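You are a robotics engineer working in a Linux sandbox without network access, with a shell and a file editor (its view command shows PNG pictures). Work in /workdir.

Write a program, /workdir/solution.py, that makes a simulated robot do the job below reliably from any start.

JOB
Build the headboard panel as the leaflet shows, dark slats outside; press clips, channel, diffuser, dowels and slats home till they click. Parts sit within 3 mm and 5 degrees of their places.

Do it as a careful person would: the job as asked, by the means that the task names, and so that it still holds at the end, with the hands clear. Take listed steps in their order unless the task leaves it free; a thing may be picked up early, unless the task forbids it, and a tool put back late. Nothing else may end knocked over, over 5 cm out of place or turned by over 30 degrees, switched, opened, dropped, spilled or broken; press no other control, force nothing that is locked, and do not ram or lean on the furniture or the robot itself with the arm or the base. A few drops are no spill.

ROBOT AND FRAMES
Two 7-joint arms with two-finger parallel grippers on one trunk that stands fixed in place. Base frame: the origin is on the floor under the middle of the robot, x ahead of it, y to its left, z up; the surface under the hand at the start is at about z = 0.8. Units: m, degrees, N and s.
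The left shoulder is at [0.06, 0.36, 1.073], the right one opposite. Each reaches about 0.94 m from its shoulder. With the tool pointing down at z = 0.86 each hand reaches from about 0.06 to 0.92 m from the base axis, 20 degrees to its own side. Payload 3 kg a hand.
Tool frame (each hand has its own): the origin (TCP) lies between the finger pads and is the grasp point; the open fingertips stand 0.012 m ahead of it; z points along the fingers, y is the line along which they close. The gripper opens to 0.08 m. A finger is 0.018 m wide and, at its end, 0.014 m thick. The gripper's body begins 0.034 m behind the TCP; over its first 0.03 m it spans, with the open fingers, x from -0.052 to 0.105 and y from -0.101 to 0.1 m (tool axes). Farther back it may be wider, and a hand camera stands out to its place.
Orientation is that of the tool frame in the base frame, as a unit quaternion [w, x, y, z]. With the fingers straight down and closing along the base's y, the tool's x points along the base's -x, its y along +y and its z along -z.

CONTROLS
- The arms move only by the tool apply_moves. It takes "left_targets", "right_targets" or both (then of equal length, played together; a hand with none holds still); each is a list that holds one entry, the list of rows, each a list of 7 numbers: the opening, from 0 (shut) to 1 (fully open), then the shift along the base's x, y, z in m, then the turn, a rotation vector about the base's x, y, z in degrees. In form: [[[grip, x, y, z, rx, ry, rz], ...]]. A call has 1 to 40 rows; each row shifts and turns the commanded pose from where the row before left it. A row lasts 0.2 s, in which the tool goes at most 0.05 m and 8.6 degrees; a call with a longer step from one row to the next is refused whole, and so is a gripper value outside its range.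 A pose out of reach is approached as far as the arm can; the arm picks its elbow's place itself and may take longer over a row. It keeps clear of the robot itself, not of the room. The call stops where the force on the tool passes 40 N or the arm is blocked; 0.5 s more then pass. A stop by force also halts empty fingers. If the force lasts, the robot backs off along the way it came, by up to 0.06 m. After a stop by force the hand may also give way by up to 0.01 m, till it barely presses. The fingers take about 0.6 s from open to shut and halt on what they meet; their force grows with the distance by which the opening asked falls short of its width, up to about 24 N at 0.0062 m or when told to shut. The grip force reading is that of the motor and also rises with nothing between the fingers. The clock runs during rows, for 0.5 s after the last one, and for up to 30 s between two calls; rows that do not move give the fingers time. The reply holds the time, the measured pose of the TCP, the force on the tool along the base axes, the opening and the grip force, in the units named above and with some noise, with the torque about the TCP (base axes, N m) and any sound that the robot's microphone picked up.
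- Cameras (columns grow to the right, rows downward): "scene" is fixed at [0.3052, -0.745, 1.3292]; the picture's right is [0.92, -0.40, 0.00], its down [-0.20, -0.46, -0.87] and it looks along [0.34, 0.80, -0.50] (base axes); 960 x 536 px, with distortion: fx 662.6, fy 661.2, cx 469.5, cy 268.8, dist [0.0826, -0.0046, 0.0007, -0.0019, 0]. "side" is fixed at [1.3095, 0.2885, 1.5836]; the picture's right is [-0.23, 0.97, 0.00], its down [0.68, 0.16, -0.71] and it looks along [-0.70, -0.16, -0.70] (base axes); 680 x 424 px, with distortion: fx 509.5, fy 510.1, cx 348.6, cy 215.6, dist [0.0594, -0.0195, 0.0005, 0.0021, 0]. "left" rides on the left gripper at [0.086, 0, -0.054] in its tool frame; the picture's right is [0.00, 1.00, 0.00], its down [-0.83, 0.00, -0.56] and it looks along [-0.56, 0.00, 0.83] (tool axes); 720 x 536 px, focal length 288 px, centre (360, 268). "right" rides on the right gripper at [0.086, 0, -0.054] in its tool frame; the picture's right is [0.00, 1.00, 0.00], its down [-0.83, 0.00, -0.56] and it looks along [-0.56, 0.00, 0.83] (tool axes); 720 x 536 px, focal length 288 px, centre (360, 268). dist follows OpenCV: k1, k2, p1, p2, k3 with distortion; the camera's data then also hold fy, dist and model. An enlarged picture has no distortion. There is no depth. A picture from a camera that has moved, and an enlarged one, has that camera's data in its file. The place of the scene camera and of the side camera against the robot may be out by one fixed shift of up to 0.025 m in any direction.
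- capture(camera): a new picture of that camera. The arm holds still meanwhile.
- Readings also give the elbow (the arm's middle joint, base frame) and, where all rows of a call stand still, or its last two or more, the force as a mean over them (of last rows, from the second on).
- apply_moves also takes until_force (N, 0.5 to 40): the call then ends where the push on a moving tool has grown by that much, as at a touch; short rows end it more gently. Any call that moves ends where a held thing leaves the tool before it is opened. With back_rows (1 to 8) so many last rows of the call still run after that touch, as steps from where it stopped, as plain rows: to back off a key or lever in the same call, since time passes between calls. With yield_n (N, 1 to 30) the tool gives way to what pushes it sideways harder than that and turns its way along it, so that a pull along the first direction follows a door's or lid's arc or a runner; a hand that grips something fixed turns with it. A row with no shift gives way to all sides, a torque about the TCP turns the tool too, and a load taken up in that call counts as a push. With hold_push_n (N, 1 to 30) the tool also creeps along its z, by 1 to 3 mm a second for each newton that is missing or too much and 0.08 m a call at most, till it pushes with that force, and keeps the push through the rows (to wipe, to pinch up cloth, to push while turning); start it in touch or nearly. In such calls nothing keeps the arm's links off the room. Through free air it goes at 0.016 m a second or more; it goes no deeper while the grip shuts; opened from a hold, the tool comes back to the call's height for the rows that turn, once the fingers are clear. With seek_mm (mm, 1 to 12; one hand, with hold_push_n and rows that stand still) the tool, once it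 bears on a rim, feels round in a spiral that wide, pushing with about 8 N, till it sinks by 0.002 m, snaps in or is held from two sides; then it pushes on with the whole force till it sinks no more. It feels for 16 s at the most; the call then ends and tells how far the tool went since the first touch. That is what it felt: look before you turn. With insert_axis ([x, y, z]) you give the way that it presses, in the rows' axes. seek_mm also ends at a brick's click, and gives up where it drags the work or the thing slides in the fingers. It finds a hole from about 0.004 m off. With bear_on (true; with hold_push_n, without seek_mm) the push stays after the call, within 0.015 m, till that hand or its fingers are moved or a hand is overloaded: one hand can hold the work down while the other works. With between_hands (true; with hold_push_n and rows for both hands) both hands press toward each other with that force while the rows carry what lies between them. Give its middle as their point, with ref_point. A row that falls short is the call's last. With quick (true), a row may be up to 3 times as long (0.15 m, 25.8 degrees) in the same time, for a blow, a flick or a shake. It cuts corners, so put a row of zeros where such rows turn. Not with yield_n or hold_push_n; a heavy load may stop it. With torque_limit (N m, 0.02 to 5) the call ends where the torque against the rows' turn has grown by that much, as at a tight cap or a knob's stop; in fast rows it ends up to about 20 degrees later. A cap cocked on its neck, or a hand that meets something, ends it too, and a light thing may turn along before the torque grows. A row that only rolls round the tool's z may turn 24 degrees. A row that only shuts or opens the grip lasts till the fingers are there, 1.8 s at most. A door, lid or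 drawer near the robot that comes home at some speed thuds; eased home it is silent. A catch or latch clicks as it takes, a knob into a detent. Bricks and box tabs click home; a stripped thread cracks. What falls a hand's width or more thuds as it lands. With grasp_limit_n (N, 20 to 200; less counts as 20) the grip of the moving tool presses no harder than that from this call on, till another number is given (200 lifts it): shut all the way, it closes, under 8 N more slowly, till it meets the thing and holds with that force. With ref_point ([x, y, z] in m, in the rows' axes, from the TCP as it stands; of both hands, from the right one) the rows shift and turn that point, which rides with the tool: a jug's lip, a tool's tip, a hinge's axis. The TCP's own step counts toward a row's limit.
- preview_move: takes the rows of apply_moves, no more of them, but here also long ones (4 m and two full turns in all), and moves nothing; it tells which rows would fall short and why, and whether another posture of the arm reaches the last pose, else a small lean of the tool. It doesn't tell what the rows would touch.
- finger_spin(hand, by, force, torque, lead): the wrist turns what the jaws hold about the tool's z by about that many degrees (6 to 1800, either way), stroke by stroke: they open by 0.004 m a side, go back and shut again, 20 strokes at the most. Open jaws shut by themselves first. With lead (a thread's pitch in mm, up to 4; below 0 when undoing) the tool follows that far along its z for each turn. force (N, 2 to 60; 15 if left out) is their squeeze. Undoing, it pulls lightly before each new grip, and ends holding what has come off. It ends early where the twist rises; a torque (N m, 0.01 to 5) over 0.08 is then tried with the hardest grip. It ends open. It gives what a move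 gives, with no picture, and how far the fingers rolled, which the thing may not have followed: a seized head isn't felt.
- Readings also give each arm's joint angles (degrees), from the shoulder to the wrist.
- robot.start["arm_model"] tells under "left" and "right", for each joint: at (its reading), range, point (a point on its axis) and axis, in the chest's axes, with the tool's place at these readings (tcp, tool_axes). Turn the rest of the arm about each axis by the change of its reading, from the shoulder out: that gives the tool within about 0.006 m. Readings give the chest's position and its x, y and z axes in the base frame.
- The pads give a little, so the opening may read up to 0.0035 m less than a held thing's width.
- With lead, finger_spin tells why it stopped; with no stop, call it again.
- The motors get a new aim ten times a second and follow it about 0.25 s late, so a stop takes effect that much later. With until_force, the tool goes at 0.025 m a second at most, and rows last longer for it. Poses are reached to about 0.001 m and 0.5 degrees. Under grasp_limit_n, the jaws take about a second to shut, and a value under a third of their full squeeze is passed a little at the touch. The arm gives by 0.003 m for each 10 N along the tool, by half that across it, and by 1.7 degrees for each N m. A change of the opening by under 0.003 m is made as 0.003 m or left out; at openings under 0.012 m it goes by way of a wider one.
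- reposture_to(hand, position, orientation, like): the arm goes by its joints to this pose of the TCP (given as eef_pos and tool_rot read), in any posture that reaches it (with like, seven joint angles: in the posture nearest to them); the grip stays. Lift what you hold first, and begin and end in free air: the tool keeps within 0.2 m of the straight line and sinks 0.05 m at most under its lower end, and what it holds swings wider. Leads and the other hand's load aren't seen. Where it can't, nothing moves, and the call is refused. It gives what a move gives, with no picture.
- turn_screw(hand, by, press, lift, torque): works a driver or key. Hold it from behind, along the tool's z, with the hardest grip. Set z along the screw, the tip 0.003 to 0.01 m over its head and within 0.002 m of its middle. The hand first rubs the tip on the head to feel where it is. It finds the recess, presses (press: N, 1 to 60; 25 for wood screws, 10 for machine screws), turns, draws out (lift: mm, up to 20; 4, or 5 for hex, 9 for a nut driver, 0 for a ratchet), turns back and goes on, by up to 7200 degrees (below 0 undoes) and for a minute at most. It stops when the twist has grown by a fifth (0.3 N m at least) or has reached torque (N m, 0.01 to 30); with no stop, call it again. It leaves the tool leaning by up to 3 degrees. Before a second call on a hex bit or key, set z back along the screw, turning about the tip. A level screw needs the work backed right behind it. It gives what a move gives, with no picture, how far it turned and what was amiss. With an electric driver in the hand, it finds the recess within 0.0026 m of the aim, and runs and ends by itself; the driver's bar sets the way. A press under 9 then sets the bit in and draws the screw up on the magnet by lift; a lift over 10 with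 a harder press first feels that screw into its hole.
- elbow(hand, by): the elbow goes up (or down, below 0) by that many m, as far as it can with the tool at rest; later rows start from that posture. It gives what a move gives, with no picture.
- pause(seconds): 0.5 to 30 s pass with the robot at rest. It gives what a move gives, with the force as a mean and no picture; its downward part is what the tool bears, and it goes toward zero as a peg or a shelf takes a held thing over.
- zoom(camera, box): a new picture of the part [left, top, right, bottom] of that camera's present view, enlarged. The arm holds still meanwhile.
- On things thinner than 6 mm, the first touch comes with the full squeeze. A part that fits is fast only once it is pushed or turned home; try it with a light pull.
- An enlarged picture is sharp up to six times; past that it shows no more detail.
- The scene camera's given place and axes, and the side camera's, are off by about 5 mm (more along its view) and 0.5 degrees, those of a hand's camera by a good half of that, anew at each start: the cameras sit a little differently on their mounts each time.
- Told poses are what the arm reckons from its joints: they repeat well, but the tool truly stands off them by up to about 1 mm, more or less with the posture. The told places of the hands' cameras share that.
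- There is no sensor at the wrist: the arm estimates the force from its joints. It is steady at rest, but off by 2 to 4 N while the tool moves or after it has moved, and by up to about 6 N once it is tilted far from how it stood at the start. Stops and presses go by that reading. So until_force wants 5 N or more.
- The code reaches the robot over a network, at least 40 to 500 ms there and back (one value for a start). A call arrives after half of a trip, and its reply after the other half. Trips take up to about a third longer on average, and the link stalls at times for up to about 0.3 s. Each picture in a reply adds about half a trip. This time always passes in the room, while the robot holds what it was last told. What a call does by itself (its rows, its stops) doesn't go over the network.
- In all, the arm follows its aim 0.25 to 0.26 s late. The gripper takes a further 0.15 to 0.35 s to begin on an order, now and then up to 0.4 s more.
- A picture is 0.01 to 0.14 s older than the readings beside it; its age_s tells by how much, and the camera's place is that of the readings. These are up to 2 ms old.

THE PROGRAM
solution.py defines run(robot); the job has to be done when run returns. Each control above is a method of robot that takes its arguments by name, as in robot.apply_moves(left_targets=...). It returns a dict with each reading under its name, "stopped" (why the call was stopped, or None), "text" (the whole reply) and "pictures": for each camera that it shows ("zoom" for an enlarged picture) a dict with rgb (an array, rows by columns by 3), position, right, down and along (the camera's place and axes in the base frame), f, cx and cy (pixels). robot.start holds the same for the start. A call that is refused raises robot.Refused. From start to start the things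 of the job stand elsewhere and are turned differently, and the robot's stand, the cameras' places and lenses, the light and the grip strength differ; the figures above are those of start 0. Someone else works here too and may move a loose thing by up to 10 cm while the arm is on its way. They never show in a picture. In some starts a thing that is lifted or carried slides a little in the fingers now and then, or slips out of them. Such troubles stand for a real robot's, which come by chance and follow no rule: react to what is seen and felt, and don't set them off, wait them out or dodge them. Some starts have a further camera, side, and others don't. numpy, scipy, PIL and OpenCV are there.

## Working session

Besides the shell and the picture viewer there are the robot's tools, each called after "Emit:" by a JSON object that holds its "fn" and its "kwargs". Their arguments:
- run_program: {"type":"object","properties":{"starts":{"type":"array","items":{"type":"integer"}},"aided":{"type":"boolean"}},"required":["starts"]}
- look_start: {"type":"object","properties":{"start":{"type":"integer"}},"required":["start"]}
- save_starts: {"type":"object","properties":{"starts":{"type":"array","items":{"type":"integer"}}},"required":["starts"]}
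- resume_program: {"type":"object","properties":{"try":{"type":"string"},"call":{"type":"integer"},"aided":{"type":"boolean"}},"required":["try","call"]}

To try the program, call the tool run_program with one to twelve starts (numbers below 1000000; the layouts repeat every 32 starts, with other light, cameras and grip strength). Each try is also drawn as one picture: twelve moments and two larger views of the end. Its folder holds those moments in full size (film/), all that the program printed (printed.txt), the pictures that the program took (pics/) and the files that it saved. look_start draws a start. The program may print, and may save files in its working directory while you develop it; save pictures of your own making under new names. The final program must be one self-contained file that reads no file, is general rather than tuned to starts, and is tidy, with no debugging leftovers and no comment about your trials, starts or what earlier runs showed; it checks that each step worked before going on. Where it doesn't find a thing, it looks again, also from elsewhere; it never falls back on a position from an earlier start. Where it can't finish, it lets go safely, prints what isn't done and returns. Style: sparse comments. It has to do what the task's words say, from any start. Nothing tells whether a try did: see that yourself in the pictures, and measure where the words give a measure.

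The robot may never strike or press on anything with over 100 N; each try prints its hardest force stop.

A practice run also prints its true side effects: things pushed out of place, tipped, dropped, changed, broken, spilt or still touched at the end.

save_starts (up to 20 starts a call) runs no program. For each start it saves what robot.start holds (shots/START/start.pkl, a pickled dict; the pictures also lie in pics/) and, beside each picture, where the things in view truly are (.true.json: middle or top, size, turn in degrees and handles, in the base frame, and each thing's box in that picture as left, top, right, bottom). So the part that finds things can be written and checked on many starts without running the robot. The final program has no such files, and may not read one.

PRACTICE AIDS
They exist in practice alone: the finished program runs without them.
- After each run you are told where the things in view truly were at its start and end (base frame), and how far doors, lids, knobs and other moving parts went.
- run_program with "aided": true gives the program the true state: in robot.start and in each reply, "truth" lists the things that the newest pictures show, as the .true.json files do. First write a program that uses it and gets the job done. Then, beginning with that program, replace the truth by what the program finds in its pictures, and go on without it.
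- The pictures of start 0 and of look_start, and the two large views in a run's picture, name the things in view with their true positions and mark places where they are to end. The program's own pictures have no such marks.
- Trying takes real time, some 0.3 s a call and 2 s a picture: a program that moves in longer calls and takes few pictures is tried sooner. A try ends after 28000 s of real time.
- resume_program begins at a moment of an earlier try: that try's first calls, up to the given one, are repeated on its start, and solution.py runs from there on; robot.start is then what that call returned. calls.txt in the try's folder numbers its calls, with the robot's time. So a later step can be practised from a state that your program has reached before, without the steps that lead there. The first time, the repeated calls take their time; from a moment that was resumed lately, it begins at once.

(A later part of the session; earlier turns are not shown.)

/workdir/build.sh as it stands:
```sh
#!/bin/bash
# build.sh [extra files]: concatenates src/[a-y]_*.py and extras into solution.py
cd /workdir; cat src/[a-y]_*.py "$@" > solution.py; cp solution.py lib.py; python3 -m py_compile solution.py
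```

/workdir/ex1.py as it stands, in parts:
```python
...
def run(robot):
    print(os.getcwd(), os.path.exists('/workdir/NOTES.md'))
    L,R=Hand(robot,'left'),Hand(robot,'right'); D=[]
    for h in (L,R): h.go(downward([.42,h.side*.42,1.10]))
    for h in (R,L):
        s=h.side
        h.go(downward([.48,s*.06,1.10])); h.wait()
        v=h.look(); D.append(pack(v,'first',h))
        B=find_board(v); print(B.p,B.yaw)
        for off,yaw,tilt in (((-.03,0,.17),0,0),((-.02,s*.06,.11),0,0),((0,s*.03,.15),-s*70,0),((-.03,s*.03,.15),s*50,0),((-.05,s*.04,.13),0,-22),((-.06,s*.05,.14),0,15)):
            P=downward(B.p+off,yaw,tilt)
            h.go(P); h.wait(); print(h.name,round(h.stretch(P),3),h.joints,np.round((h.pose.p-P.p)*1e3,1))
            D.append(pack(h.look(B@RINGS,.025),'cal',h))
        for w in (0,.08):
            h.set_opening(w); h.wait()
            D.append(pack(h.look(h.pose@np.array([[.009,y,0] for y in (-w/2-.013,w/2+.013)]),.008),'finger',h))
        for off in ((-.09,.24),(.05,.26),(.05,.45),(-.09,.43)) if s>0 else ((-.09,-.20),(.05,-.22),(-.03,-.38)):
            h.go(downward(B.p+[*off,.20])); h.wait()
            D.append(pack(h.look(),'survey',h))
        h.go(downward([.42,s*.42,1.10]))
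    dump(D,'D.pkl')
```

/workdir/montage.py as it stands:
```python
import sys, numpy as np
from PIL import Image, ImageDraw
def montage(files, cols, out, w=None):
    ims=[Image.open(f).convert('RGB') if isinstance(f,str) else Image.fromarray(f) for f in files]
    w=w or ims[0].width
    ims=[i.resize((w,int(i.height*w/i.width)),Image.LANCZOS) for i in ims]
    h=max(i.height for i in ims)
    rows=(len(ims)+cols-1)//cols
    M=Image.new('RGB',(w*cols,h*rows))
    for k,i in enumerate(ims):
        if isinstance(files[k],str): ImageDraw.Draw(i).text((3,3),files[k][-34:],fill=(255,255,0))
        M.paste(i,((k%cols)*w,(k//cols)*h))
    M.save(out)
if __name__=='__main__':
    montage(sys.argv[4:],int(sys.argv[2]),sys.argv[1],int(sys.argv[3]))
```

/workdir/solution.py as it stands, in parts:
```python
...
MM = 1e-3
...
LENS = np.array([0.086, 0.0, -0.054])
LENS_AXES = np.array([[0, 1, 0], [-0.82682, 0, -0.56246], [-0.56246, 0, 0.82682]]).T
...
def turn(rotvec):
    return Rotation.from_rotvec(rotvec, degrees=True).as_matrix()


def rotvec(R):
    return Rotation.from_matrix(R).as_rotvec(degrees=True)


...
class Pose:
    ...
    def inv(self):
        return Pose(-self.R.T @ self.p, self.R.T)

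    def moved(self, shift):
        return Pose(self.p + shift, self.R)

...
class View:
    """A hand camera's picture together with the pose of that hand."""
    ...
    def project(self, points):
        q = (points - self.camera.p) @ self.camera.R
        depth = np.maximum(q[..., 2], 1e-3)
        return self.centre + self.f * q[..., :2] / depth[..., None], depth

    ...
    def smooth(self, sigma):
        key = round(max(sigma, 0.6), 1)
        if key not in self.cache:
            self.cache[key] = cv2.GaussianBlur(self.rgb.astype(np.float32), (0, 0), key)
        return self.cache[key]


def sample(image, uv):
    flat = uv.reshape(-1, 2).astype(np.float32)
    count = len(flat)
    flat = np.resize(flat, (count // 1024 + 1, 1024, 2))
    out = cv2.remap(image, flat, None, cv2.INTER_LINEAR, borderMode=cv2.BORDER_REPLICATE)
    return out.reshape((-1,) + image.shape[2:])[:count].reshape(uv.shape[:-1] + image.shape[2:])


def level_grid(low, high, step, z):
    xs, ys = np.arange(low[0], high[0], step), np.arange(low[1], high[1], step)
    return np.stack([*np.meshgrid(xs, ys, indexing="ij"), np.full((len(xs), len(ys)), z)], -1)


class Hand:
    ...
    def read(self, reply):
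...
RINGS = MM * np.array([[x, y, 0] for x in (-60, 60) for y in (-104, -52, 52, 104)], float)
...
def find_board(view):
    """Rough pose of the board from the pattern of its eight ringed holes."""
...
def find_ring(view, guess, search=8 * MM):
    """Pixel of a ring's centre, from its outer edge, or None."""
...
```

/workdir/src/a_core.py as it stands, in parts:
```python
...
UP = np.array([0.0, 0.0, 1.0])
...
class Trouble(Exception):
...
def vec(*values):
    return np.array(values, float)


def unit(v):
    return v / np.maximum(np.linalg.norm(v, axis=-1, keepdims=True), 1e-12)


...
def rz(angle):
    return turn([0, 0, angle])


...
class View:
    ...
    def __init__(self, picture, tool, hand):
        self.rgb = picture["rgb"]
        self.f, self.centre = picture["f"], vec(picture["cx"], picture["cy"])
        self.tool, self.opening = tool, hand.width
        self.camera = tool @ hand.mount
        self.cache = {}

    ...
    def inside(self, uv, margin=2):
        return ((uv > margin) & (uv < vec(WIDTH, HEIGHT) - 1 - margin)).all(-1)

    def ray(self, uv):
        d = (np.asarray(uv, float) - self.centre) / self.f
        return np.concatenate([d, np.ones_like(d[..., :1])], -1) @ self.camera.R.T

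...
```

Emit:
{"fn": "run_program", "kwargs": {"starts": [0,1,2,3]}}

```text
start 0: the program ran to its end; ended at 95 s after 79 calls; force stops 0; side effects: none; picture: runs/006_start0/film.png
truly, at the start (base frame, m): oak edge rail middle [0.69, -0.295, 0.82], turned 0.0 degrees; oak edge rail middle [0.69, -0.35, 0.82], turned 0.0 degrees; yellow diode bar middle [0.69, -0.189, 0.813], turned -96.0 degrees; steel channel clip middle [0.525, -0.082, 0.808], turned -97.0 degrees; steel channel clip middle [0.568, -0.179, 0.817], turned -54.0 degrees; aluminium light channel middle [0.725, -0.135, 0.816], turned -90.0 degrees; opal diffuser middle [0.725, -0.239, 0.815], turned -90.0 degrees; slat dowel middle [0.557, 0.525, 0.805], turned 105.0 degrees; slat dowel middle [0.784, 0.536, 0.805], turned 42.0 degrees; slat dowel middle [0.643, 0.421, 0.814], turned 80.0 degrees; slat dowel middle [0.668, 0.51, 0.805], turned 162.0 degrees; slat dowel middle [0.532, 0.24, 0.811], turned 143.0 degrees; slat dowel middle [0.548, 0.301, 0.814], turned 14.0 degrees; slat dowel middle [0.601, 0.326, 0.814], turned -22.0 degrees; slat dowel middle [0.526, 0.016, 0.805], turned 16.0 degrees; pale oak slat middle [0.766, 0.444, 0.818], turned 106.0 degrees
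truly, at the end (base frame, m): oak edge rail middle [0.69, -0.295, 0.82], turned 0.0 degrees; oak edge rail middle [0.69, -0.35, 0.82], turned 0.0 degrees; yellow diode bar middle [0.69, -0.189, 0.813], turned -96.0 degrees; steel channel clip middle [0.525, -0.082, 0.808], turned -97.0 degrees; steel channel clip middle [0.568, -0.179, 0.817], turned -54.0 degrees; aluminium light channel middle [0.725, -0.135, 0.816], turned -90.0 degrees; opal diffuser middle [0.725, -0.239, 0.815], turned -90.0 degrees; slat dowel middle [0.557, 0.525, 0.805], turned 105.0 degrees; slat dowel middle [0.784, 0.536, 0.805], turned 42.0 degrees; slat dowel middle [0.643, 0.421, 0.814], turned 80.0 degrees; slat dowel middle [0.668, 0.51, 0.805], turned 162.0 degrees; slat dowel middle [0.532, 0.24, 0.811], turned 143.0 degrees; slat dowel middle [0.548, 0.301, 0.814], turned 14.0 degrees; slat dowel middle [0.601, 0.326, 0.814], turned -22.0 degrees; slat dowel middle [0.526, 0.016, 0.805], turned 16.0 degrees; pale oak slat middle [0.766, 0.444, 0.818], turned 106.0 degrees
/workdir/runs/006_start0 True
[0.69142918 0.04988613 0.83316708] 0.0
right 0.654 [23.4, 36.8, 15.0, 76.3, -9.7, 68.0, 39.2] [-0.1 -0.7  0.5]
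right 0.621 [18.8, 35.4, 13.7, 87.6, -9.4, 58.0, 35.1] [-0.1  0.4  0.3]
right 0.659 [14.0, 41.7, 24.7, 73.7, -17.6, 68.2, -30.2] [-0.1  0.   0.1]
right 0.634 [28.2, 33.7, 5.2, 83.4, -3.2, 63.1, 83.9] [-0.1  0.3 -0.2]
right 0.544 [28.7, 23.8, 5.3, 107.9, -26.7, 32.8, 54.0] [-1.1  0.1  0.1]
right 0.647 [19.2, 36.7, 14.9, 79.3, -1.2, 77.7, 32.9] [-0.8  0.2 -0.4]
[0.69289439 0.04979127 0.82059065] 0.0
left 0.603 [11.3, 28.0, 19.0, 93.0, -10.1, 60.7, 33.2] [-0.2  0.5  0.8]
left 0.578 [7.2, 29.3, 17.0, 100.0, -10.4, 52.2, 28.6] [ 0.2 -0.1  0.9]
left 0.613 [1.1, 33.8, 28.2, 89.7, -17.7, 61.0, -36.2] [-0.2  0.1  0. ]
left 0.586 [15.5, 25.8, 10.8, 98.5, -5.7, 56.0, 78.4] [-0.9  0.7  0.2]
left 0.492 [14.5, 17.9, 10.6, 119.9, -29.2, 24.9, 48.8] [-0.9  0.3  0.9]
left 0.603 [6.7, 29.4, 19.3, 93.6, -3.5, 72.0, 26.3] [-0.2  0.3  0.7]

start 1: the program ran to its end; ended at 129 s after 79 calls; force stops 0; side effects: none; picture: runs/006_start1/film.png
truly, at the start (base frame, m): oak edge rail middle [0.69, -0.395, 0.82], turned 0.0 degrees; oak edge rail middle [0.67, -0.458, 0.82], turned -172.0 degrees; yellow diode bar middle [0.753, -0.286, 0.813], turned 89.0 degrees; steel channel clip middle [0.543, -0.225, 0.817], turned 19.0 degrees; steel channel clip middle [0.594, -0.293, 0.817], turned 58.0 degrees; aluminium light channel middle [0.795, -0.231, 0.816], turned 80.0 degrees; opal diffuser middle [0.725, -0.339, 0.815], turned -90.0 degrees; slat dowel middle [0.607, 0.33, 0.814], turned 10.0 degrees; slat dowel middle [0.652, 0.312, 0.814], turned -46.0 degrees; slat dowel middle [0.622, 0.421, 0.805], turned 105.0 degrees; slat dowel middle [0.548, 0.359, 0.814], turned 38.0 degrees; slat dowel middle [0.522, 0.27, 0.805], turned -145.0 degrees;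 slat dowel middle [0.542, 0.098, 0.814], turned -74.0 degrees; slat dowel middle [0.609, 0.239, 0.814], turned -13.0 degrees; slat dowel middle [0.597, 0.154, 0.814], turned 10.0 degrees; pale oak slat middle [0.786, 0.31, 0.818], turned -83.0 degrees
truly, at the end (base frame, m): oak edge rail middle [0.69, -0.395, 0.82], turned 0.0 degrees; oak edge rail middle [0.67, -0.458, 0.82], turned -172.0 degrees; yellow diode bar middle [0.753, -0.286, 0.813], turned 89.0 degrees; steel channel clip middle [0.543, -0.225, 0.817], turned 19.0 degrees; steel channel clip middle [0.594, -0.293, 0.817], turned 58.0 degrees; aluminium light channel middle [0.795, -0.231, 0.816], turned 80.0 degrees; opal diffuser middle [0.725, -0.339, 0.815], turned -90.0 degrees; slat dowel middle [0.607, 0.33, 0.814], turned 10.0 degrees; slat dowel middle [0.652, 0.312, 0.814], turned -46.0 degrees; slat dowel middle [0.622, 0.421, 0.805], turned 105.0 degrees; slat dowel middle [0.548, 0.359, 0.814], turned 38.0 degrees; slat dowel middle [0.522, 0.27, 0.805], turned -145.0 degrees; slat dowel middle [0.542, 0.098, 0.814], turned -74.0 degrees; slat dowel middle [0.609, 0.239, 0.814], turned -13.0 degrees; slat dowel middle [0.597, 0.154, 0.814], turned 10.0 degrees; pale oak slat middle [0.786, 0.31, 0.818], turned -83.0 degrees
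/workdir/runs/006_start1 True
[ 0.69391802 -0.05081622  0.82057673] 0.0
right 0.604 [12.2, 28.0, 17.7, 92.8, -9.3, 60.7, 32.7] [ 0.4 -0.8  0.2]
right 0.578 [8.2, 29.4, 15.7, 99.7, -9.5, 52.3, 28.0] [ 0.7 -0.8  0.8]
right 0.614 [2.0, 33.7, 27.0, 89.4, -16.8, 61.0, -36.7] [ 0.5 -0.6 -0.1]
right 0.587 [17.9, 25.9, 7.8, 98.0, -4.0, 56.2, 76.9] [ 0.1 -1.   0.2]
right 0.492 [17.2, 18.0, 7.6, 119.8, -27.6, 24.5, 47.6] [-0.  -0.9  0.2]
right 0.603 [7.1, 29.7, 18.7, 93.0, -3.3, 72.5, 26.0] [ 0.1 -0.7  0.2]
[ 0.68966059 -0.0456132   0.82700672] 0.3672756073380945
left 0.649 [20.4, 36.8, 18.5, 78.1, -11.9, 67.0, 40.2] [-0.6  0.8 -0.3]
left 0.617 [15.7, 35.7, 17.2, 88.8, -11.8, 57.3, 36.3] [-0.4 -0.7  0.2]
left 0.655 [11.2, 41.8, 28.0, 75.7, -20.0, 67.3, -29.3] [-1.   0.1 -0.5]
left 0.629 [23.9, 33.2, 10.4, 85.7, -6.4, 61.4, 85.6] [-1.5  0.2 -0.6]
left 0.539 [23.9, 24.1, 10.1, 108.8, -30.3, 32.2, 56.3] [-1.3 -0.1 -0.3]
left 0.642 [15.0, 36.8, 19.9, 81.2, -4.1, 76.4, 33.8] [-1.1  0.5 -0.1]

start 2: the program ran to its end; ended at 96 s after 79 calls; force stops 0; side effects: none; picture: runs/006_start2/film.png
truly, at the start (base frame, m): oak edge rail middle [0.54, -0.345, 0.82], turned 0.0 degrees; oak edge rail middle [0.488, -0.398, 0.82], turned 8.0 degrees; yellow diode bar middle [0.575, -0.237, 0.813], turned -90.0 degrees; steel channel clip middle [0.382, -0.331, 0.814], turned 133.0 degrees; steel channel clip middle [0.425, -0.26, 0.817], turned -90.0 degrees; aluminium light channel middle [0.575, -0.185, 0.816], turned -90.0 degrees; opal diffuser middle [0.575, -0.289, 0.815], turned -90.0 degrees; slat dowel middle [0.479, 0.292, 0.814], turned 46.0 degrees; slat dowel middle [0.517, 0.336, 0.814], turned -91.0 degrees; slat dowel middle [0.459,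 0.345, 0.814], turned -94.0 degrees; slat dowel middle [0.393, 0.327, 0.814], turned -85.0 degrees; slat dowel middle [0.378, 0.364, 0.805], turned -168.0 degrees; slat dowel middle [0.425, 0.229, 0.824], turned -90.0 degrees; slat dowel middle [0.455, 0.165, 0.814], turned -17.0 degrees; slat dowel middle [0.368, 0.116, 0.805], turned 1.0 degrees; pale oak slat middle [0.667, 0.396, 0.818], turned 81.0 degrees
truly, at the end (base frame, m): oak edge rail middle [0.54, -0.345, 0.82], turned 0.0 degrees; oak edge rail middle [0.488, -0.398, 0.82], turned 8.0 degrees; yellow diode bar middle [0.575, -0.237, 0.813], turned -90.0 degrees; steel channel clip middle [0.382, -0.331, 0.814], turned 133.0 degrees; steel channel clip middle [0.425, -0.26, 0.817], turned -90.0 degrees; aluminium light channel middle [0.575, -0.185, 0.816], turned -90.0 degrees; opal diffuser middle [0.575, -0.289, 0.815], turned -90.0 degrees; slat dowel middle [0.479, 0.292, 0.814], turned 46.0 degrees; slat dowel middle [0.517, 0.336, 0.814], turned -91.0 degrees; slat dowel middle [0.459, 0.345, 0.814], turned -94.0 degrees; slat dowel middle [0.393, 0.327, 0.814], turned -85.0 degrees; slat dowel middle [0.378, 0.364, 0.805], turned -168.0 degrees; slat dowel middle [0.425, 0.229, 0.824], turned -90.0 degrees; slat dowel middle [0.455, 0.165, 0.814], turned -17.0 degrees; slat dowel middle [0.368, 0.116, 0.805], turned 1.0 degrees; pale oak slat middle [0.667, 0.396, 0.818], turned 81.0 degrees
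/workdir/runs/006_start2 True
[5.40324503e-01 7.25602398e-04 8.24890302e-01] 0.0
right 0.506 [21.3, 10.1, 17.9, 118.0, -3.8, 52.4, 41.3] [-0.  -0.5  0. ]
right 0.467 [18.0, 11.2, 15.4, 126.4, -4.3, 42.9, 36.2] [-0.5  0.6  0.6]
right 0.507 [12.6, 13.2, 22.9, 117.6, -6.7, 50.5, -31.0] [-0.8  0.7 -0.4]
right 0.483 [23.6, 8.5, 13.1, 123.2, -2.6, 48.4, 88.0] [-1.1  0.2 -0.6]
right 0.395 [24.6, 2.9, 12.5, 139.0, -35.0, 24.3, 67.4] [-1.2  0.7  0. ]
right 0.493 [19.7, 10.1, 14.8, 120.6, 6.7, 62.3, 30.7] [-0.8  0.9  0. ]
[ 0.53397422 -0.00152997  0.83114685] 0.0
left 0.503 [13.4, 9.4, 26.5, 118.5, -5.2, 53.2, 42.7] [-0.1  0.4  0.2]
left 0.463 [10.2, 10.4, 23.7, 127.0, -6.0, 43.6, 37.8] [ 0.  -0.1  0.2]
left 0.504 [5.5, 12.7, 30.7, 118.2, -8.4, 51.2, -29.3] [-0.4 -0.2 -0.4]
left 0.48 [16.5, 7.5, 20.6, 123.8, -3.2, 49.0, 89.0] [-0.7 -0.1 -0.3]
left 0.392 [17.4, 1.4, 20.2, 139.7, -33.3, 25.0, 66.4] [-0.8 -0.1 -0. ]
left 0.49 [14.0, 9.0, 21.0, 121.4, 6.0, 62.6, 31.6] [-0.5  0.   0.2]

start 3: the program ran to its end; ended at 103 s after 79 calls; force stops 0; side effects: none; picture: runs/006_start3/film.png
truly, at the start (base frame, m): oak edge rail middle [0.69, -0.245, 0.82], turned 0.0 degrees; oak edge rail middle [0.69, -0.3, 0.82], turned 0.0 degrees; yellow diode bar middle [0.725, -0.137, 0.813], turned -90.0 degrees; steel channel clip middle [0.532, -0.026, 0.814], turned 62.0 degrees; steel channel clip middle [0.582, -0.134, 0.817], turned -87.0 degrees; aluminium light channel middle [0.725, -0.085, 0.816], turned -90.0 degrees; opal diffuser middle [0.725, -0.189, 0.815], turned -90.0 degrees; slat dowel middle [0.822, 0.402, 0.814], turned 57.0 degrees; slat dowel middle [0.701, 0.423, 0.814], turned -21.0 degrees; slat dowel middle [0.673, 0.418, 0.814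], turned -77.0 degrees; slat dowel middle [0.779, 0.576, 0.805], turned -106.0 degrees; slat dowel middle [0.609, 0.309, 0.814], turned 55.0 degrees; slat dowel middle [0.525, 0.291, 0.805], turned 143.0 degrees; slat dowel middle [0.644, 0.389, 0.814], turned 88.0 degrees; slat dowel middle [0.523, 0.47, 0.805], turned 130.0 degrees; pale oak slat middle [0.643, 0.565, 0.816], turned -9.0 degrees
truly, at the end (base frame, m): oak edge rail middle [0.69, -0.245, 0.82], turned 0.0 degrees; oak edge rail middle [0.69, -0.3, 0.82], turned 0.0 degrees; yellow diode bar middle [0.725, -0.137, 0.813], turned -90.0 degrees; steel channel clip middle [0.532, -0.026, 0.814], turned 62.0 degrees; steel channel clip middle [0.582, -0.134, 0.817], turned -87.0 degrees; aluminium light channel middle [0.725, -0.085, 0.816], turned -90.0 degrees; opal diffuser middle [0.725, -0.189, 0.815], turned -90.0 degrees; slat dowel middle [0.822, 0.402, 0.814], turned 57.0 degrees; slat dowel middle [0.701, 0.423, 0.814], turned -21.0 degrees; slat dowel middle [0.673, 0.418, 0.814], turned -77.0 degrees; slat dowel middle [0.779, 0.576, 0.805], turned -106.0 degrees; slat dowel middle [0.609, 0.309, 0.814], turned 55.0 degrees; slat dowel middle [0.525, 0.291, 0.805], turned 143.0 degrees; slat dowel middle [0.644, 0.389, 0.814], turned 88.0 degrees; slat dowel middle [0.523, 0.47, 0.805], turned 130.0 degrees; pale oak slat middle [0.643, 0.565, 0.816], turned -9.0 degrees
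/workdir/runs/006_start3 True
[0.69353614 0.09835445 0.82489035] 0.0
right 0.682 [30.0, 44.4, 11.4, 64.2, -8.4, 72.2, 40.9] [-0.3 -0.8  0.6]
right 0.647 [25.1, 41.1, 10.6, 78.8, -8.0, 60.9, 37.1] [-0.3 -0.4  0.4]
right 0.685 [21.2, 48.4, 21.4, 62.3, -16.8, 72.0, -28.9] [-0.6 -0.8  0.2]
right 0.661 [33.8, 39.9, 2.2, 74.2, -1.6, 65.8, 86.1] [-0.8 -1.2  0.1]
right 0.574 [35.3, 29.1, 2.1, 100.3, -24.8, 35.5, 55.3] [-0.9 -0.7  0.3]
right 0.672 [24.6, 43.2, 13.0, 69.2, -0.2, 80.8, 35.3] [-0.8 -0.8  0.3]
[0.68733977 0.10373645 0.83115088] -0.3626266739625137
left 0.578 [7.9, 22.0, 17.3, 100.0, -7.5, 59.0, 28.0] [-0.  -0.2  0.6]
left 0.555 [4.2, 24.3, 15.0, 106.0, -7.9, 50.7, 23.0] [0.3 0.3 0. ]
left 0.59 [-2.3, 27.7, 25.9, 96.5, -13.9, 58.9, -41.9] [0.1 0.3 0.1]
left 0.563 [13.2, 20.7, 8.3, 104.3, -3.3, 55.1, 72.7] [ 0.1  0.1 -0.2]
left 0.465 [11.7, 13.0, 8.7, 125.8, -24.8, 22.5, 41.3] [-0.4 -0.3  0.1]
left 0.581 [3.0, 24.2, 17.9, 99.5, -2.3, 71.4, 21.2] [-0.2  0.2 -0.2]
```

```bash
cd /workdir; cat > dev.py <<'EOF'
import pickle,glob,json,sys
import numpy as np
src=''.join(open(f).read() for f in sorted(glob.glob('/workdir/src/[a-y]_*.py')))
exec(compile(src,'/workdir/solution.py','exec'),globals())
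from montage import montage
np.set_printoptions(precision=2,suppress=True,linewidth=170)
class H0:
    def __init__(s,w,m): s.width=w; s.mount=m
def unpack(d,mount=None):
    v=View(d,Pose(d['tp'],d['tR']),H0(d['op'],mount or Pose(LENS,LENS_AXES))); v.d=d; return v
def truth(s):
    T={}
    for f in glob.glob(f'/workdir/shots/{s}/pics/*.true.json'):
        for t in json.load(open(f))['things']: T[(t['name'],tuple(t['centre']))]=t
    return list(T.values())
EOF
cat > cal3.py <<'EOF'
from dev import *
out=[]
for s in range(4):
    D=pickle.load(open(f'runs/006_start{s}/D.pkl','rb'))
    for h in('right','left'):
        V=[unpack(d) for d in D if d['hand']==h]
        B=find_board(V[0]); obs=[]
        rel=np.array([(v.tool.inv()@v.d['told'][0])*1e3 for v in V])
        for v in V:
            if v.d['tag']!='cal': continue
            o=[(k,find_ring(v,B@c,.014)) for k,c in enumerate(RINGS)]; o=[(k,u) for k,u in o if u is not None]
            obs.append((v,[k for k,_ in o],np.array([u for _,u in o])))
        def res(x,mode):
            M=Pose(LENS+x[:3]*MM,turn(x[3:6])@LENS_AXES); b=Pose(B.p+x[6:9]*MM,turn(x[9:12])@B.R); r=[]
            for v,k,u in obs:
                v.camera=v.tool@M
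                if mode: v.camera=v.camera.moved(v.d['told'][0]-v.tool@(rel.mean(0)*MM))
                q,z=v.project(b@RINGS[k]); r.append(((q-u)*z[:,None]/v.f/MM).ravel())
            return np.concatenate(r)
        for mode in(1,0):
            f=least_squares(res,np.zeros(12),args=(mode,)); x=f.x
            print(s,h,mode,[len(k) for _,k,_ in obs],'t',x[:3],'r',x[3:6],'B',B.p*1e3+x[6:9],rotvec(turn(x[9:])@B.R),'rms %.2f'%np.std(f.fun),rel.std(0) if mode else '')
        M=Pose(LENS+x[:3]*MM,turn(x[3:6])@LENS_AXES)
        v=[v for v in V if v.d['tag']=='finger'][0]; v.camera=M
        g=np.arange(-250,250)*.00006
        Z,Y=np.meshgrid(g,g,indexing='ij'); P=np.stack([np.full_like(Y,.009),Y,Z],-1)
        im=(255*(sample(v.smooth(0),v.project(P)[0])/255.)**.6).astype(np.uint8)
        for q in range(0,500,50): im[q,::4]=(0,255,0); im[::4,q]=(0,255,0)
        out.append(im)
montage(out,4,'m.png',400)
EOF
python3 cal3.py
```

```text
0 right 1 [8, 8, 8, 7, 8, 6] t [-0.31  0.16  4.51] r [ 0.17  0.11 -0.02] B [692.03  49.56 827.41] [-0.01 -0.09  0.12] rms 0.18 [0.22 0.35 0.23]
0 right 0 [8, 8, 8, 7, 8, 6] t [0.51 0.18 4.79] r [ 0.16  0.09 -0.01] B [691.1   49.63 827.06] [ 0.02 -0.14  0.11] rms 0.18 
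0 left 1 [8, 8, 8, 7, 8, 6] t [ 3.89 -1.19 -5.23] r [-0.03 -0.04 -0.08] B [689.29  50.21 826.7 ] [ 0.02  0.01 -0.07] rms 0.09 [0.23 0.26 0.26]
0 left 0 [8, 8, 8, 7, 8, 6] t [ 3.16 -1.48 -5.66] r [-0.05 -0.   -0.17] B [690.01  50.12 827.01] [0.04 0.04 0.01] rms 0.09 
1 right 1 [8, 8, 8, 7, 8, 6] t [ 6.36  0.39 -5.56] r [ 0.03 -0.09  0.14] B [688.76 -50.39 827.27] [ 0.    0.2  -0.16] rms 0.11 [0.25 0.4  0.32]
1 right 0 [8, 8, 8, 7, 8, 6] t [ 5.36  0.67 -4.69] r [ 0.01 -0.08  0.24] B [689.88 -50.21 826.38] [ 0.01  0.21 -0.28] rms 0.12 
1 left 1 [8, 8, 8, 7, 8, 6] t [ 0.03 -4.01  0.95] r [ 0.06 -0.16  0.21] B [690.26 -50.54 827.31] [-0.18  0.06  0.  ] rms 0.10 [0.18 0.26 0.15]
1 left 0 [8, 8, 8, 7, 8, 6] t [ 0.65 -4.1   0.62] r [-0.   -0.19  0.29] B [689.62 -50.55 827.66] [-0.12  0.04 -0.07] rms 0.07 
2 right 1 [8, 8, 8, 7, 8, 6] t [0.88 0.23 0.1 ] r [-0.03 -0.38  0.06] B [541.16   0.9  827.58] [ 0.09 -0.06 -0.02] rms 0.09 [0.31 0.49 0.18]
2 right 0 [8, 8, 8, 7, 8, 6] t [1.68 0.16 1.17] r [ 0.   -0.29  0.09] B [539.95   0.57 826.28] [ 0.05  0.01 -0.05] rms 0.07 
2 left 1 [8, 8, 8, 7, 8, 7] t [-3.13  1.49  5.37] r [-0.15 -0.28  0.29] B [538.73  -0.03 826.16] [ 0.02  0.03 -0.09] rms 0.09 [0.24 0.29 0.24]
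2 left 0 [8, 8, 8, 7, 8, 7] t [-3.96  1.3   4.24] r [-0.21 -0.2   0.18] B [539.52   0.27 826.99] [0.06 0.06 0.01] rms 0.09 
3 right 1 [8, 8, 8, 7, 8, 6] t [ 3.57  1.83 -2.66] r [ 0.25 -0.08  0.04] B [690.5   99.2  827.86] [-0.05 -0.06 -0.17] rms 0.11 [0.27 0.21 0.12]
3 right 0 [8, 8, 8, 7, 8, 6] t [ 3.57  2.02 -2.28] r [ 0.17 -0.01 -0.02] B [690.19  99.88 827.4 ] [ 0.02 -0.   -0.12] rms 0.08 
3 left 1 [8, 8, 8, 7, 8, 6] t [-2.01 -1.53  6.7 ] r [ 0.23 -0.26 -0.08] B [690.4  101.58 826.1 ] [ 0.09 -0.1   0.08] rms 0.10 [0.22 0.16 0.14]
3 left 0 [8, 8, 8, 7, 8, 6] t [-2.31 -1.85  5.94] r [ 0.25 -0.21  0.02] B [690.47 100.88 826.78] [ 0.05 -0.04 -0.02] rms 0.06 
```

View /workdir/m.png

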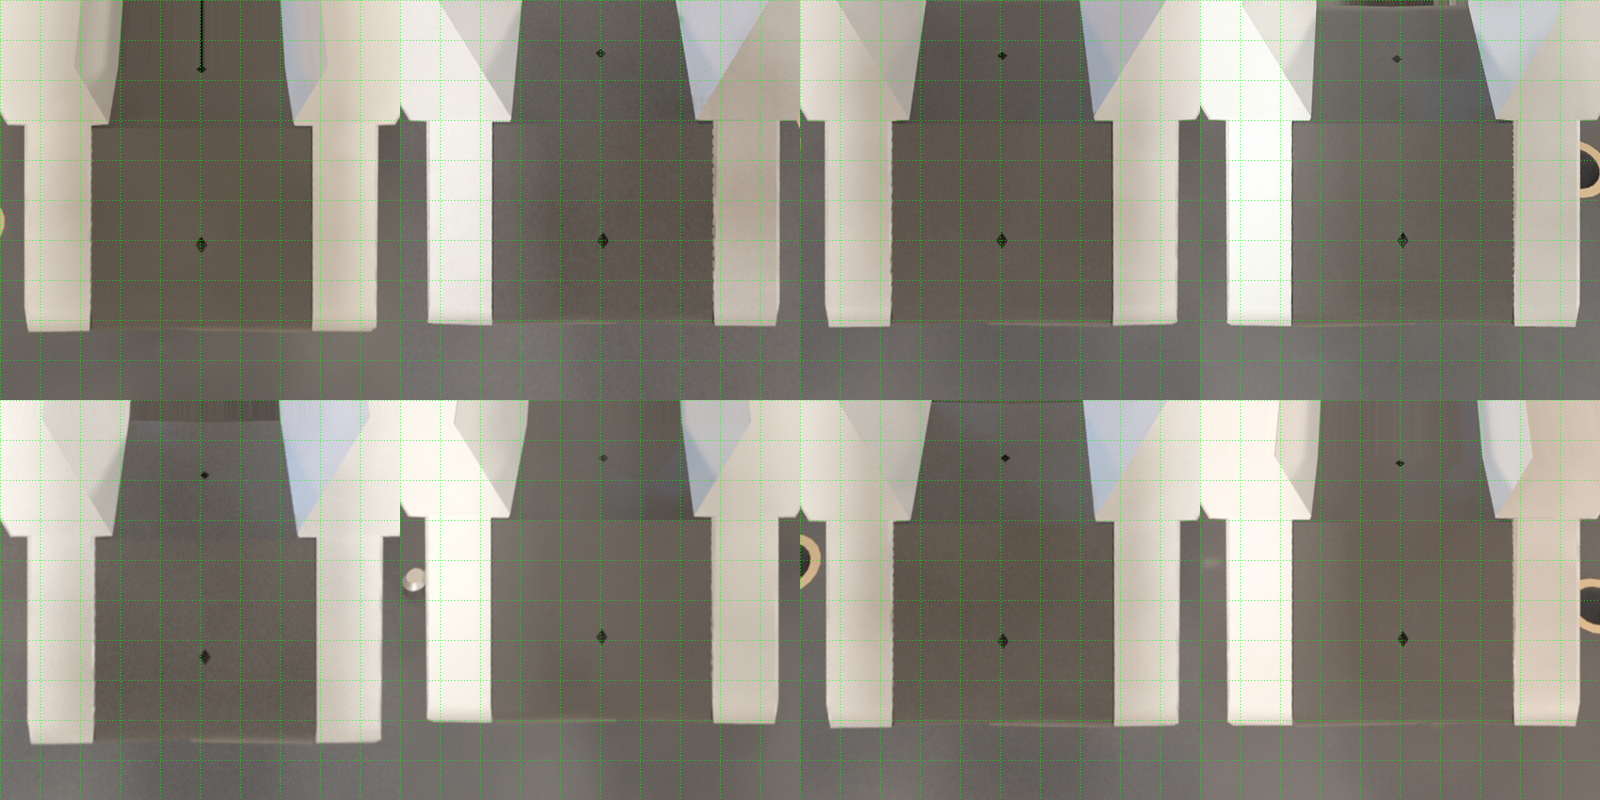

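```bash
cd /workdir; sed -i 's/vec(picture\["cx"\], picture\["cy"\])$/vec(picture["cx"], picture["cy"]) - 0.5/' src/a_core.py
cat > src/b_fit.py <<'EOF'
def blocked(points, eye, middles, halves):
    """Whether the line of sight from each point to the eye passes through one of the boxes."""
    if not len(middles):
        return np.zeros(len(points), bool)
    d = (eye - points)[:, None]
    d = np.where(abs(d) < 1e-9, 1e-9, d)
    a, b = (middles - halves - points[:, None]) / d, (middles + halves - points[:, None]) / d
    enter, leave = np.minimum(a, b).max(-1), np.maximum(a, b).min(-1)
    return ((enter < leave) & (leave > 0) & (enter < 1)).any(1)


def behind_fingers(view, points, margin=0.3 * MM):
    w = view.opening / 2 / MM
    boxes = MM * np.array([box for s in (-1, 1) for box in (
        (0, s * (w + 7), 2, 9, 6.6, 8), (0, s * (w + 12), -10, 9.5, 6, 4), (0, s * (w + 18), -26, 11, 10, 12))]
        + [(0, 0, -0.064, 0.024, 0.1, 0.03)] * 0)
    local = view.tool.inv()
    return blocked(local @ points, local @ view.camera.p, boxes[:, :3], boxes[:, 3:] + margin)


class Shape:
    """Edge model in mm, x along the part: boxes with rounded edges, holes along z, or a rod."""

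    def __init__(self, name, size, boxes=None, bevel=0.3, holes=(), rod=False):
        self.name, self.size, self.rod = name, MM * vec(*size), rod
        boxes = np.array([(0, 0, 0, *size, bevel)] if boxes is None else boxes, float) * MM
        self.middles, self.halves, self.bevels = boxes[:, :3], boxes[:, 3:6] / 2, boxes[:, 6]
        self.holes = np.array(holes, float).reshape(-1, 4) * MM
        self.corners = np.array([[x, y, z] for x in (-.5, .5) for y in (-.5, .5) for z in (-.5, .5)]) * self.size
        rows = []
        for middle, half, radius in zip(self.middles, self.halves, self.bevels):
            for along, a, b in (np.roll(np.eye(3), -k, 0) for k in range(3)):
                reach = half @ along - radius
                count = int(np.clip(np.sqrt(reach / MM) * 3, 1, 30))
                for t in (np.arange(count) + 0.5) / count * 2 - 1:
                    for u, v in ((a, b), (a, -b), (-a, b), (-a, -b)):
                        core = middle + along * t * reach + (u + v) * (half - radius)
                        rows.append([*core, *along, *u, *v, radius])
        self.rows = np.array(rows)

    def edges(self, eye):
        """Points and directions of the edges seen from the eye, in the part's frame."""
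        if self.rod:
            return self.rod_edges(eye)
        core, along, u, v, radius = np.split(self.rows, [3, 6, 9, 12], 1)
        fu, fv = ((eye - core) * u).sum(1, keepdims=True), ((eye - core) * v).sum(1, keepdims=True)
        crease = (fu > 0) & (fv > 0)
        normal = unit(np.where(crease, u + v, abs(fv) * u + abs(fu) * v))
        keep = (((fu > 0) | (fv > 0)) & ~(crease & (radius > 1.5 * MM)))[:, 0]
        points, along = (core + radius * normal)[keep], along[keep]
        outside = points + 0.3 * MM * normal[keep]
        for x, radius, low, high in self.holes:
            ring, tangent = circle(20)
            ring = vec(x, 0, high if eye[2] > 0 else low) + radius * ring
            points, along = np.r_[points, ring], np.r_[along, tangent]
            outside = np.r_[outside, ring + 0.3 * MM * np.sign(eye[2]) * UP]
        seen = ~blocked(outside, eye, self.middles, self.halves - 0.3 * self.bevels[:, None])
        return points[seen], along[seen]

    def rod_edges(self, eye):
        half, radius, chamfer = self.size[0] / 2, self.size[1] / 2, self.bevels[0]
        across = vec(0, eye[1], eye[2])
        cosine = radius / np.linalg.norm(across)
        toward = unit(across)
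        aside = np.cross([1, 0, 0], toward) * np.sqrt(1 - cosine ** 2)
        xs = np.linspace(-1, 1, 12)[:, None] * vec(half - 2 * chamfer, 0, 0)
        points = [xs + radius * (cosine * toward + s * aside) for s in (-1, 1)]
        along = [np.tile(vec(1, 0, 0), (24, 1))]
        ring, tangent = (np.roll(a, 1, 1) for a in circle(24))
        for s in (-1, 1):
            for x, r, flat in ((half, radius - chamfer, True), (half - chamfer, radius, False)):
                rim = vec(s * x, 0, 0) + r * ring
                sight = unit(eye - rim)
                end, side = s * sight[:, 0], (sight * ring).sum(1)
                seen = (end + side > 0) & (end < 0) if flat else (end + side > 0) != (side > 0)
                seen |= flat & (end > 0)
                points.append(rim[seen])
                along.append(tangent[seen])
        return np.concatenate(points), np.concatenate(along)


def circle(count):
    a = np.linspace(0, 2 * np.pi, count, endpoint=False)
    return np.stack([np.cos(a), np.sin(a), 0 * a], -1), np.stack([-np.sin(a), np.cos(a), 0 * a], -1)


def seek_edges(view, points, along, reach):
    """For each model point the nearest strong edge across it: its pixel, normal and weight."""
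    uv, depth = view.project(points)
    tangent = unit(view.project(points + 0.1 * MM * along)[0] - uv)
    normal = tangent[:, ::-1] * [1, -1]
    scale = view.f / depth
    span = np.maximum(reach * scale, 2.5)
    steps = np.linspace(-1, 1, 21)
    sigma = max(np.median(span) / 8, 0.8)
    line = uv[:, None] + normal[:, None] * (span[:, None] * steps)[..., None]
    image = view.smooth(2 ** (round(2 * np.log2(sigma)) / 2))
    colour = np.sqrt(sum(sample(image, line + tangent[:, None] * k * 1.5 * sigma) for k in (-1, 0, 1)) / 3 + 4)
    slope = np.linalg.norm(np.gradient(colour, axis=1), axis=-1) * (10 * sigma / span)[:, None]
    peak = (slope[:, 1:-1] >= slope[:, :-2]) & (slope[:, 1:-1] >= slope[:, 2:])
    k = 1 + (peak * slope[:, 1:-1] * np.exp(-1.5 * steps[1:-1] ** 2)).argmax(1)
    a, b, c = (slope[np.arange(len(k)), k + d] for d in (-1, 0, 1))
    offset = (steps[k] + 0.1 * np.clip((a - c) / (2 * (a - 2 * b + c) - 1e-9), -0.5, 0.5)) * span
    weight = peak.any(1) * b ** 2 / (b ** 2 + 0.12 ** 2) * view.inside(line[:, 0]) * view.inside(line[:, -1])
    return uv + normal * offset[:, None], normal, weight


def visible_edges(shape, pose, view):
    points, along = shape.edges(pose.inv() @ view.camera.p)
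    points, along = pose @ points, along @ pose.R.T
    seen = view.inside(view.project(points)[0], 4) & ~behind_fingers(view, points)
    return points[seen], along[seen]


def fit_pose(shape, pose, views, reaches=(3, 1.5, 0.8, 0.5), slack=(20, 20, 20, 20, 20, 20), prior=None):
    """Refines a pose on the pictures' edges; slack (mm, degrees, own axes) ties it to the prior.

    Returns the pose and the share of the model's edges that were found.
    """
    prior = prior or pose
    stiffness = np.diag(1 / vec(*slack) ** 2)
    quality = 0.0
    for reach in np.repeat(reaches, 2):
        J, gaps, weights = [], [], []
        for view in views:
            points, along = visible_edges(shape, pose, view)
            if len(points) < 5:
                continue
            target, normal, weight = seek_edges(view, points, along, reach * MM)
            uv, depth = view.project(points)
            slant = ((uv - view.centre) * normal).sum(1, keepdims=True) / view.f
            push = np.c_[normal, -slant] @ view.camera.R.T @ prior.R
            lever = (points - pose.p) @ prior.R / MM
            J.append(np.c_[push, np.radians(np.cross(lever, push))])
            gaps.append(((target - uv) * normal).sum(1) * depth / view.f / MM)
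            weights.append(weight)
        if not J:
            return pose, 0.0
        J, gaps, weights = map(np.concatenate, (J, gaps, weights))
        drift = np.r_[(pose.p - prior.p) @ prior.R / MM, rotvec(prior.R.T @ pose.R)]
        step = np.zeros(6)
        for _ in range(4):
            w = weights / (1 + ((gaps - J @ step) / (0.35 * reach)) ** 2) / (0.6 * reach) ** 2
            step = np.linalg.solve(J.T @ (w[:, None] * J) + stiffness, J.T @ (w * gaps) - stiffness @ drift)
        pose = Pose(pose.p + prior.R @ step[:3] * MM, turn(prior.R @ step[3:]) @ pose.R)
        quality = np.mean(weights * np.exp(-((gaps - J @ step) / max(0.4, reach / 2)) ** 2))
    return pose, quality


EOF
sed -i 's/(0, s \* (w + 18), -26, 11, 10, 12))\]$/(0, s * (w + 18), -26, 11, 10, 12))])/; /\[(0, 0, -0.064/d' src/b_fit.py
cat >> src/d_board.py <<'EOF'
def finger_edges(opening):
    """Edges of the fingertips on their faces toward the camera, in the tool frame."""
    points, along = [], []
    for s in (-1, 1):
        for y in (8.25, 13.1):
            points += [(9, s * (opening / 2 / MM + y), z) for z in np.linspace(-4, 7, 8)]
            along += [(0, 0, 1)] * 8
        points += [(9, s * (opening / 2 / MM + y), 9.5) for y in np.linspace(9.2, 12, 8)]
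        along += [(0, 1, 0)] * 8
    return MM * np.array(points), np.array(along, float)


def solve_mount(board, board_views, finger_views):
    """Camera mount and board pose that explain the rings and the fingertips in the pictures."""
    rings = []
    for view in board_views:
        found = [(ring, find_ring(view, board @ ring, 14 * MM)) for ring in RINGS]
        found = [pair for pair in found if pair[1] is not None]
        if len(found) >= 4:
            rings.append((view, *map(np.array, zip(*found))))
    if len(rings) < 4:
        raise Trouble("the board's holes are not seen well enough")
    tips = []

    def errors(x):
        mount = Pose(LENS + x[:3] * MM, turn(x[3:6]) @ LENS_AXES)
        pose = Pose(board.p + x[6:9] * MM, turn(x[9:]) @ board.R)
        for view in board_views + finger_views:
            view.camera = view.tool @ mount
        out = []
        for view, points, pixels in rings:
            uv, depth = view.project(pose @ points)
            out.append(((uv - pixels) * depth[:, None] / view.f / MM).ravel())
        for view, points, pixels, normal, weight in tips:
            uv, depth = view.project(points)
            out.append(((uv - pixels) * normal).sum(1) * weight * depth / view.f / MM)
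        return np.concatenate(out)

    x = least_squares(errors, np.zeros(12)).x
    for reach in (2.0, 1.0, 0.5):
        errors(x)
        tips = []
        for view in finger_views:
            points, along = finger_edges(view.opening)
            points = view.tool @ points
            tips.append((view, points, *seek_edges(view, points, along @ view.tool.R.T, reach * MM)))
        x = least_squares(errors, x, loss="soft_l1", f_scale=0.2).x
    spread = np.median(abs(errors(x)))
    return (Pose(LENS + x[:3] * MM, turn(x[3:6]) @ LENS_AXES),
            Pose(board.p + x[6:9] * MM, rz(x[11]) @ board.R), spread)


EOF
cat > cal4.py <<'EOF'
from dev import *
import time
for s in range(4):
    D=pickle.load(open(f'runs/006_start{s}/D.pkl','rb'))
    for h in('right','left'):
        V=[unpack(d) for d in D if d['hand']==h]
        B=find_board(V[0]); bv=[v for v in V if v.d['tag']=='cal']; fv=[v for v in V if v.d['tag']=='finger']
        M0,B0,_=solve_mount(B,bv,[])
        o=[]
        for v in fv:
            v.camera=v.tool@M0
            P,T=finger_edges(v.opening); P=v.tool@P
            t,n,w=seek_edges(v,P,T@v.tool.R.T,.002)
            d=v.ray(t)@v.tool.R; c=M0.p; Q=(c+d*((.009-c[0])/d[:,:1]))*1e3
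            Q=np.median(Q.reshape(6,8,3),1); o.append(np.r_[Q[[0,1,3,4],1]+np.array([1,1,-1,-1])*v.opening*500,Q[[2,5],2]])
        t=time.time(); M,B1,sp=solve_mount(B,bv,fv)
        print(s,h,*o,'dM',(M.p-M0.p)*1e3,B1.p*1e3,'%.2f %.2f'%(sp,B1.yaw))
EOF
python3 cal4.py
```

```text
0 right [ -8.3  -13.37   8.24  13.14   9.63   9.57] [ -9.11 -14.19   9.05  14.     9.47   9.6 ] dM [-1.48 -0.07  0.26] [691.3   49.68 826.45] 0.08 0.18
0 left [ -8.29 -13.2    8.29  13.35   9.49   9.64] [ -9.26 -14.19   9.11  14.13   9.58   9.61] dM [-1.64  0.1   0.38] [690.18  50.1  825.97] 0.09 0.03
1 right [ -8.3  -13.41   8.25  13.16   9.66   9.51] [ -9.38 -14.43   9.25  14.19   9.62   9.46] dM [-1.93 -0.03  0.42] [690.03 -50.21 825.16] 0.14 -0.18
1 left [ -8.32 -13.25   8.32  13.38   9.54   9.66] [ -9.46 -14.34   9.36  14.35   9.65   9.56] dM [-1.88  0.16  0.38] [689.83 -50.56 826.53] 0.12 -0.04
2 right [ -8.05 -13.19   8.51  13.5   10.86  10.78] [ -9.13 -14.26   9.58  14.67  10.74  10.78] dM [-2.04 -0.41 -0.76] [540.15   0.52 826.25] 0.09 0.08
2 left [ -8.39 -13.27   8.19  13.26   9.32   9.49] [ -9.27 -14.22   9.2   14.33   9.32   9.61] dM [-1.59  0.21  0.53] [539.69   0.23 825.84] 0.10 -0.06
3 right [ -8.21 -13.29   8.34  13.29   9.59   9.47] [ -9.18 -14.3    9.31  14.26   9.5    9.47] dM [-1.8  -0.26  0.45] [690.35  99.88 826.27] 0.10 0.01
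3 left [ -8.29 -13.22   8.3   13.37   9.56   9.61] [ -9.33 -14.26   9.3   14.37   9.62   9.65] dM [-1.67  0.12  0.33] [690.66 100.88 825.8 ] 0.10 -0.03
```

```bash
cd /workdir; cat > cal5.py <<'EOF'
from dev import *
D=pickle.load(open('runs/004_start0/D.pkl','rb'))
D6=pickle.load(open(f'runs/006_start0/D.pkl','rb'))
for h in('right','left'):
    V=[unpack(d) for d in D6 if d['hand']==h]
    M0,B0,_=solve_mount(find_board(V[0]),[v for v in V if v.d['tag']=='cal'],[])
    for d,w in zip([d for d in D if d['hand']==h and d['tag']=='finger'],(.08,.04,.0161,0)):
        v=View(d['pictures']['zoom'],Pose([0,0,0]),H0(w,M0))
        P,T=finger_edges(w+.002*(w>0))
        t,n,_=seek_edges(v,P,T,.002)
        d=v.ray(t); c=M0.p; Q=(c+d*((.009-c[0])/d[:,:1]))*1e3
        Q=np.median(Q.reshape(6,8,3),1); print(h,w,np.r_[Q[[0,1,3,4],1]+np.array([1,1,-1,-1])*w*500,Q[[2,5],2]])
EOF
python3 cal5.py
```

```text
right 0.08 [ -9.1  -13.97   9.02  14.07   9.59   9.65]
right 0.04 [ -9.2  -14.23   9.13  13.98   9.66   9.65]
right 0.0161 [ -9.24 -14.28   9.15  13.98   9.64   9.67]
right 0 [ -8.29 -13.18   8.14  13.12   9.66   9.66]
left 0.08 [ -9.28 -14.11   9.15  14.13   8.71   9.7 ]
left 0.04 [ -9.3  -14.16   9.21  14.26   9.54   9.67]
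left 0.0161 [ -9.27 -14.15   9.26  14.33   9.55   9.68]
left 0 [ -8.23 -13.2    8.24  13.34   9.59   9.67]
```

```bash
cd /workdir; sed -i 's/for y in (8.25, 13.1)/for y in (9.25, 14.2)/; s/+ y), 9.5) for y in np.linspace(9.2, 12, 8)/+ y), 9.57) for y in np.linspace(10.2, 13, 8)/' src/d_board.py
sed -i 's/for w in (0,.08):/for w in (.03,.08):/' ex1.py
./build.sh ex1.py
cat > v1.py <<'EOF'
from dev import *
out=[]
for s in (1,):
    D=pickle.load(open(f'runs/006_start{s}/D.pkl','rb'))
    for h in('right','left'):
        V=[unpack(d) for d in D if d['hand']==h]
        M,B,_=solve_mount(find_board(V[0]),[v for v in V if v.d['tag']=='cal'],[v for v in V if v.d['tag']=='finger'][1:])
        for v in V:
            if v.d['tag'] in('survey','first'):
                v.camera=v.tool@M
                y0=-.6 if h=='right' else 0.0
                g=level_grid(B.p[:2]+(-.25,y0),B.p[:2]+(.35,y0+.65),.001,.815)
                uv=v.project(g)[0]; im=(sample(v.smooth(0),uv)*v.inside(uv)[...,None]).astype(np.uint8)
                im[50::100,::5]=(0,255,0); im[::5,::100]=(0,255,0)
                out.append(im)
montage(out,3,'m.png',600)
EOF
python3 v1.py
```

```text
(no output)
```

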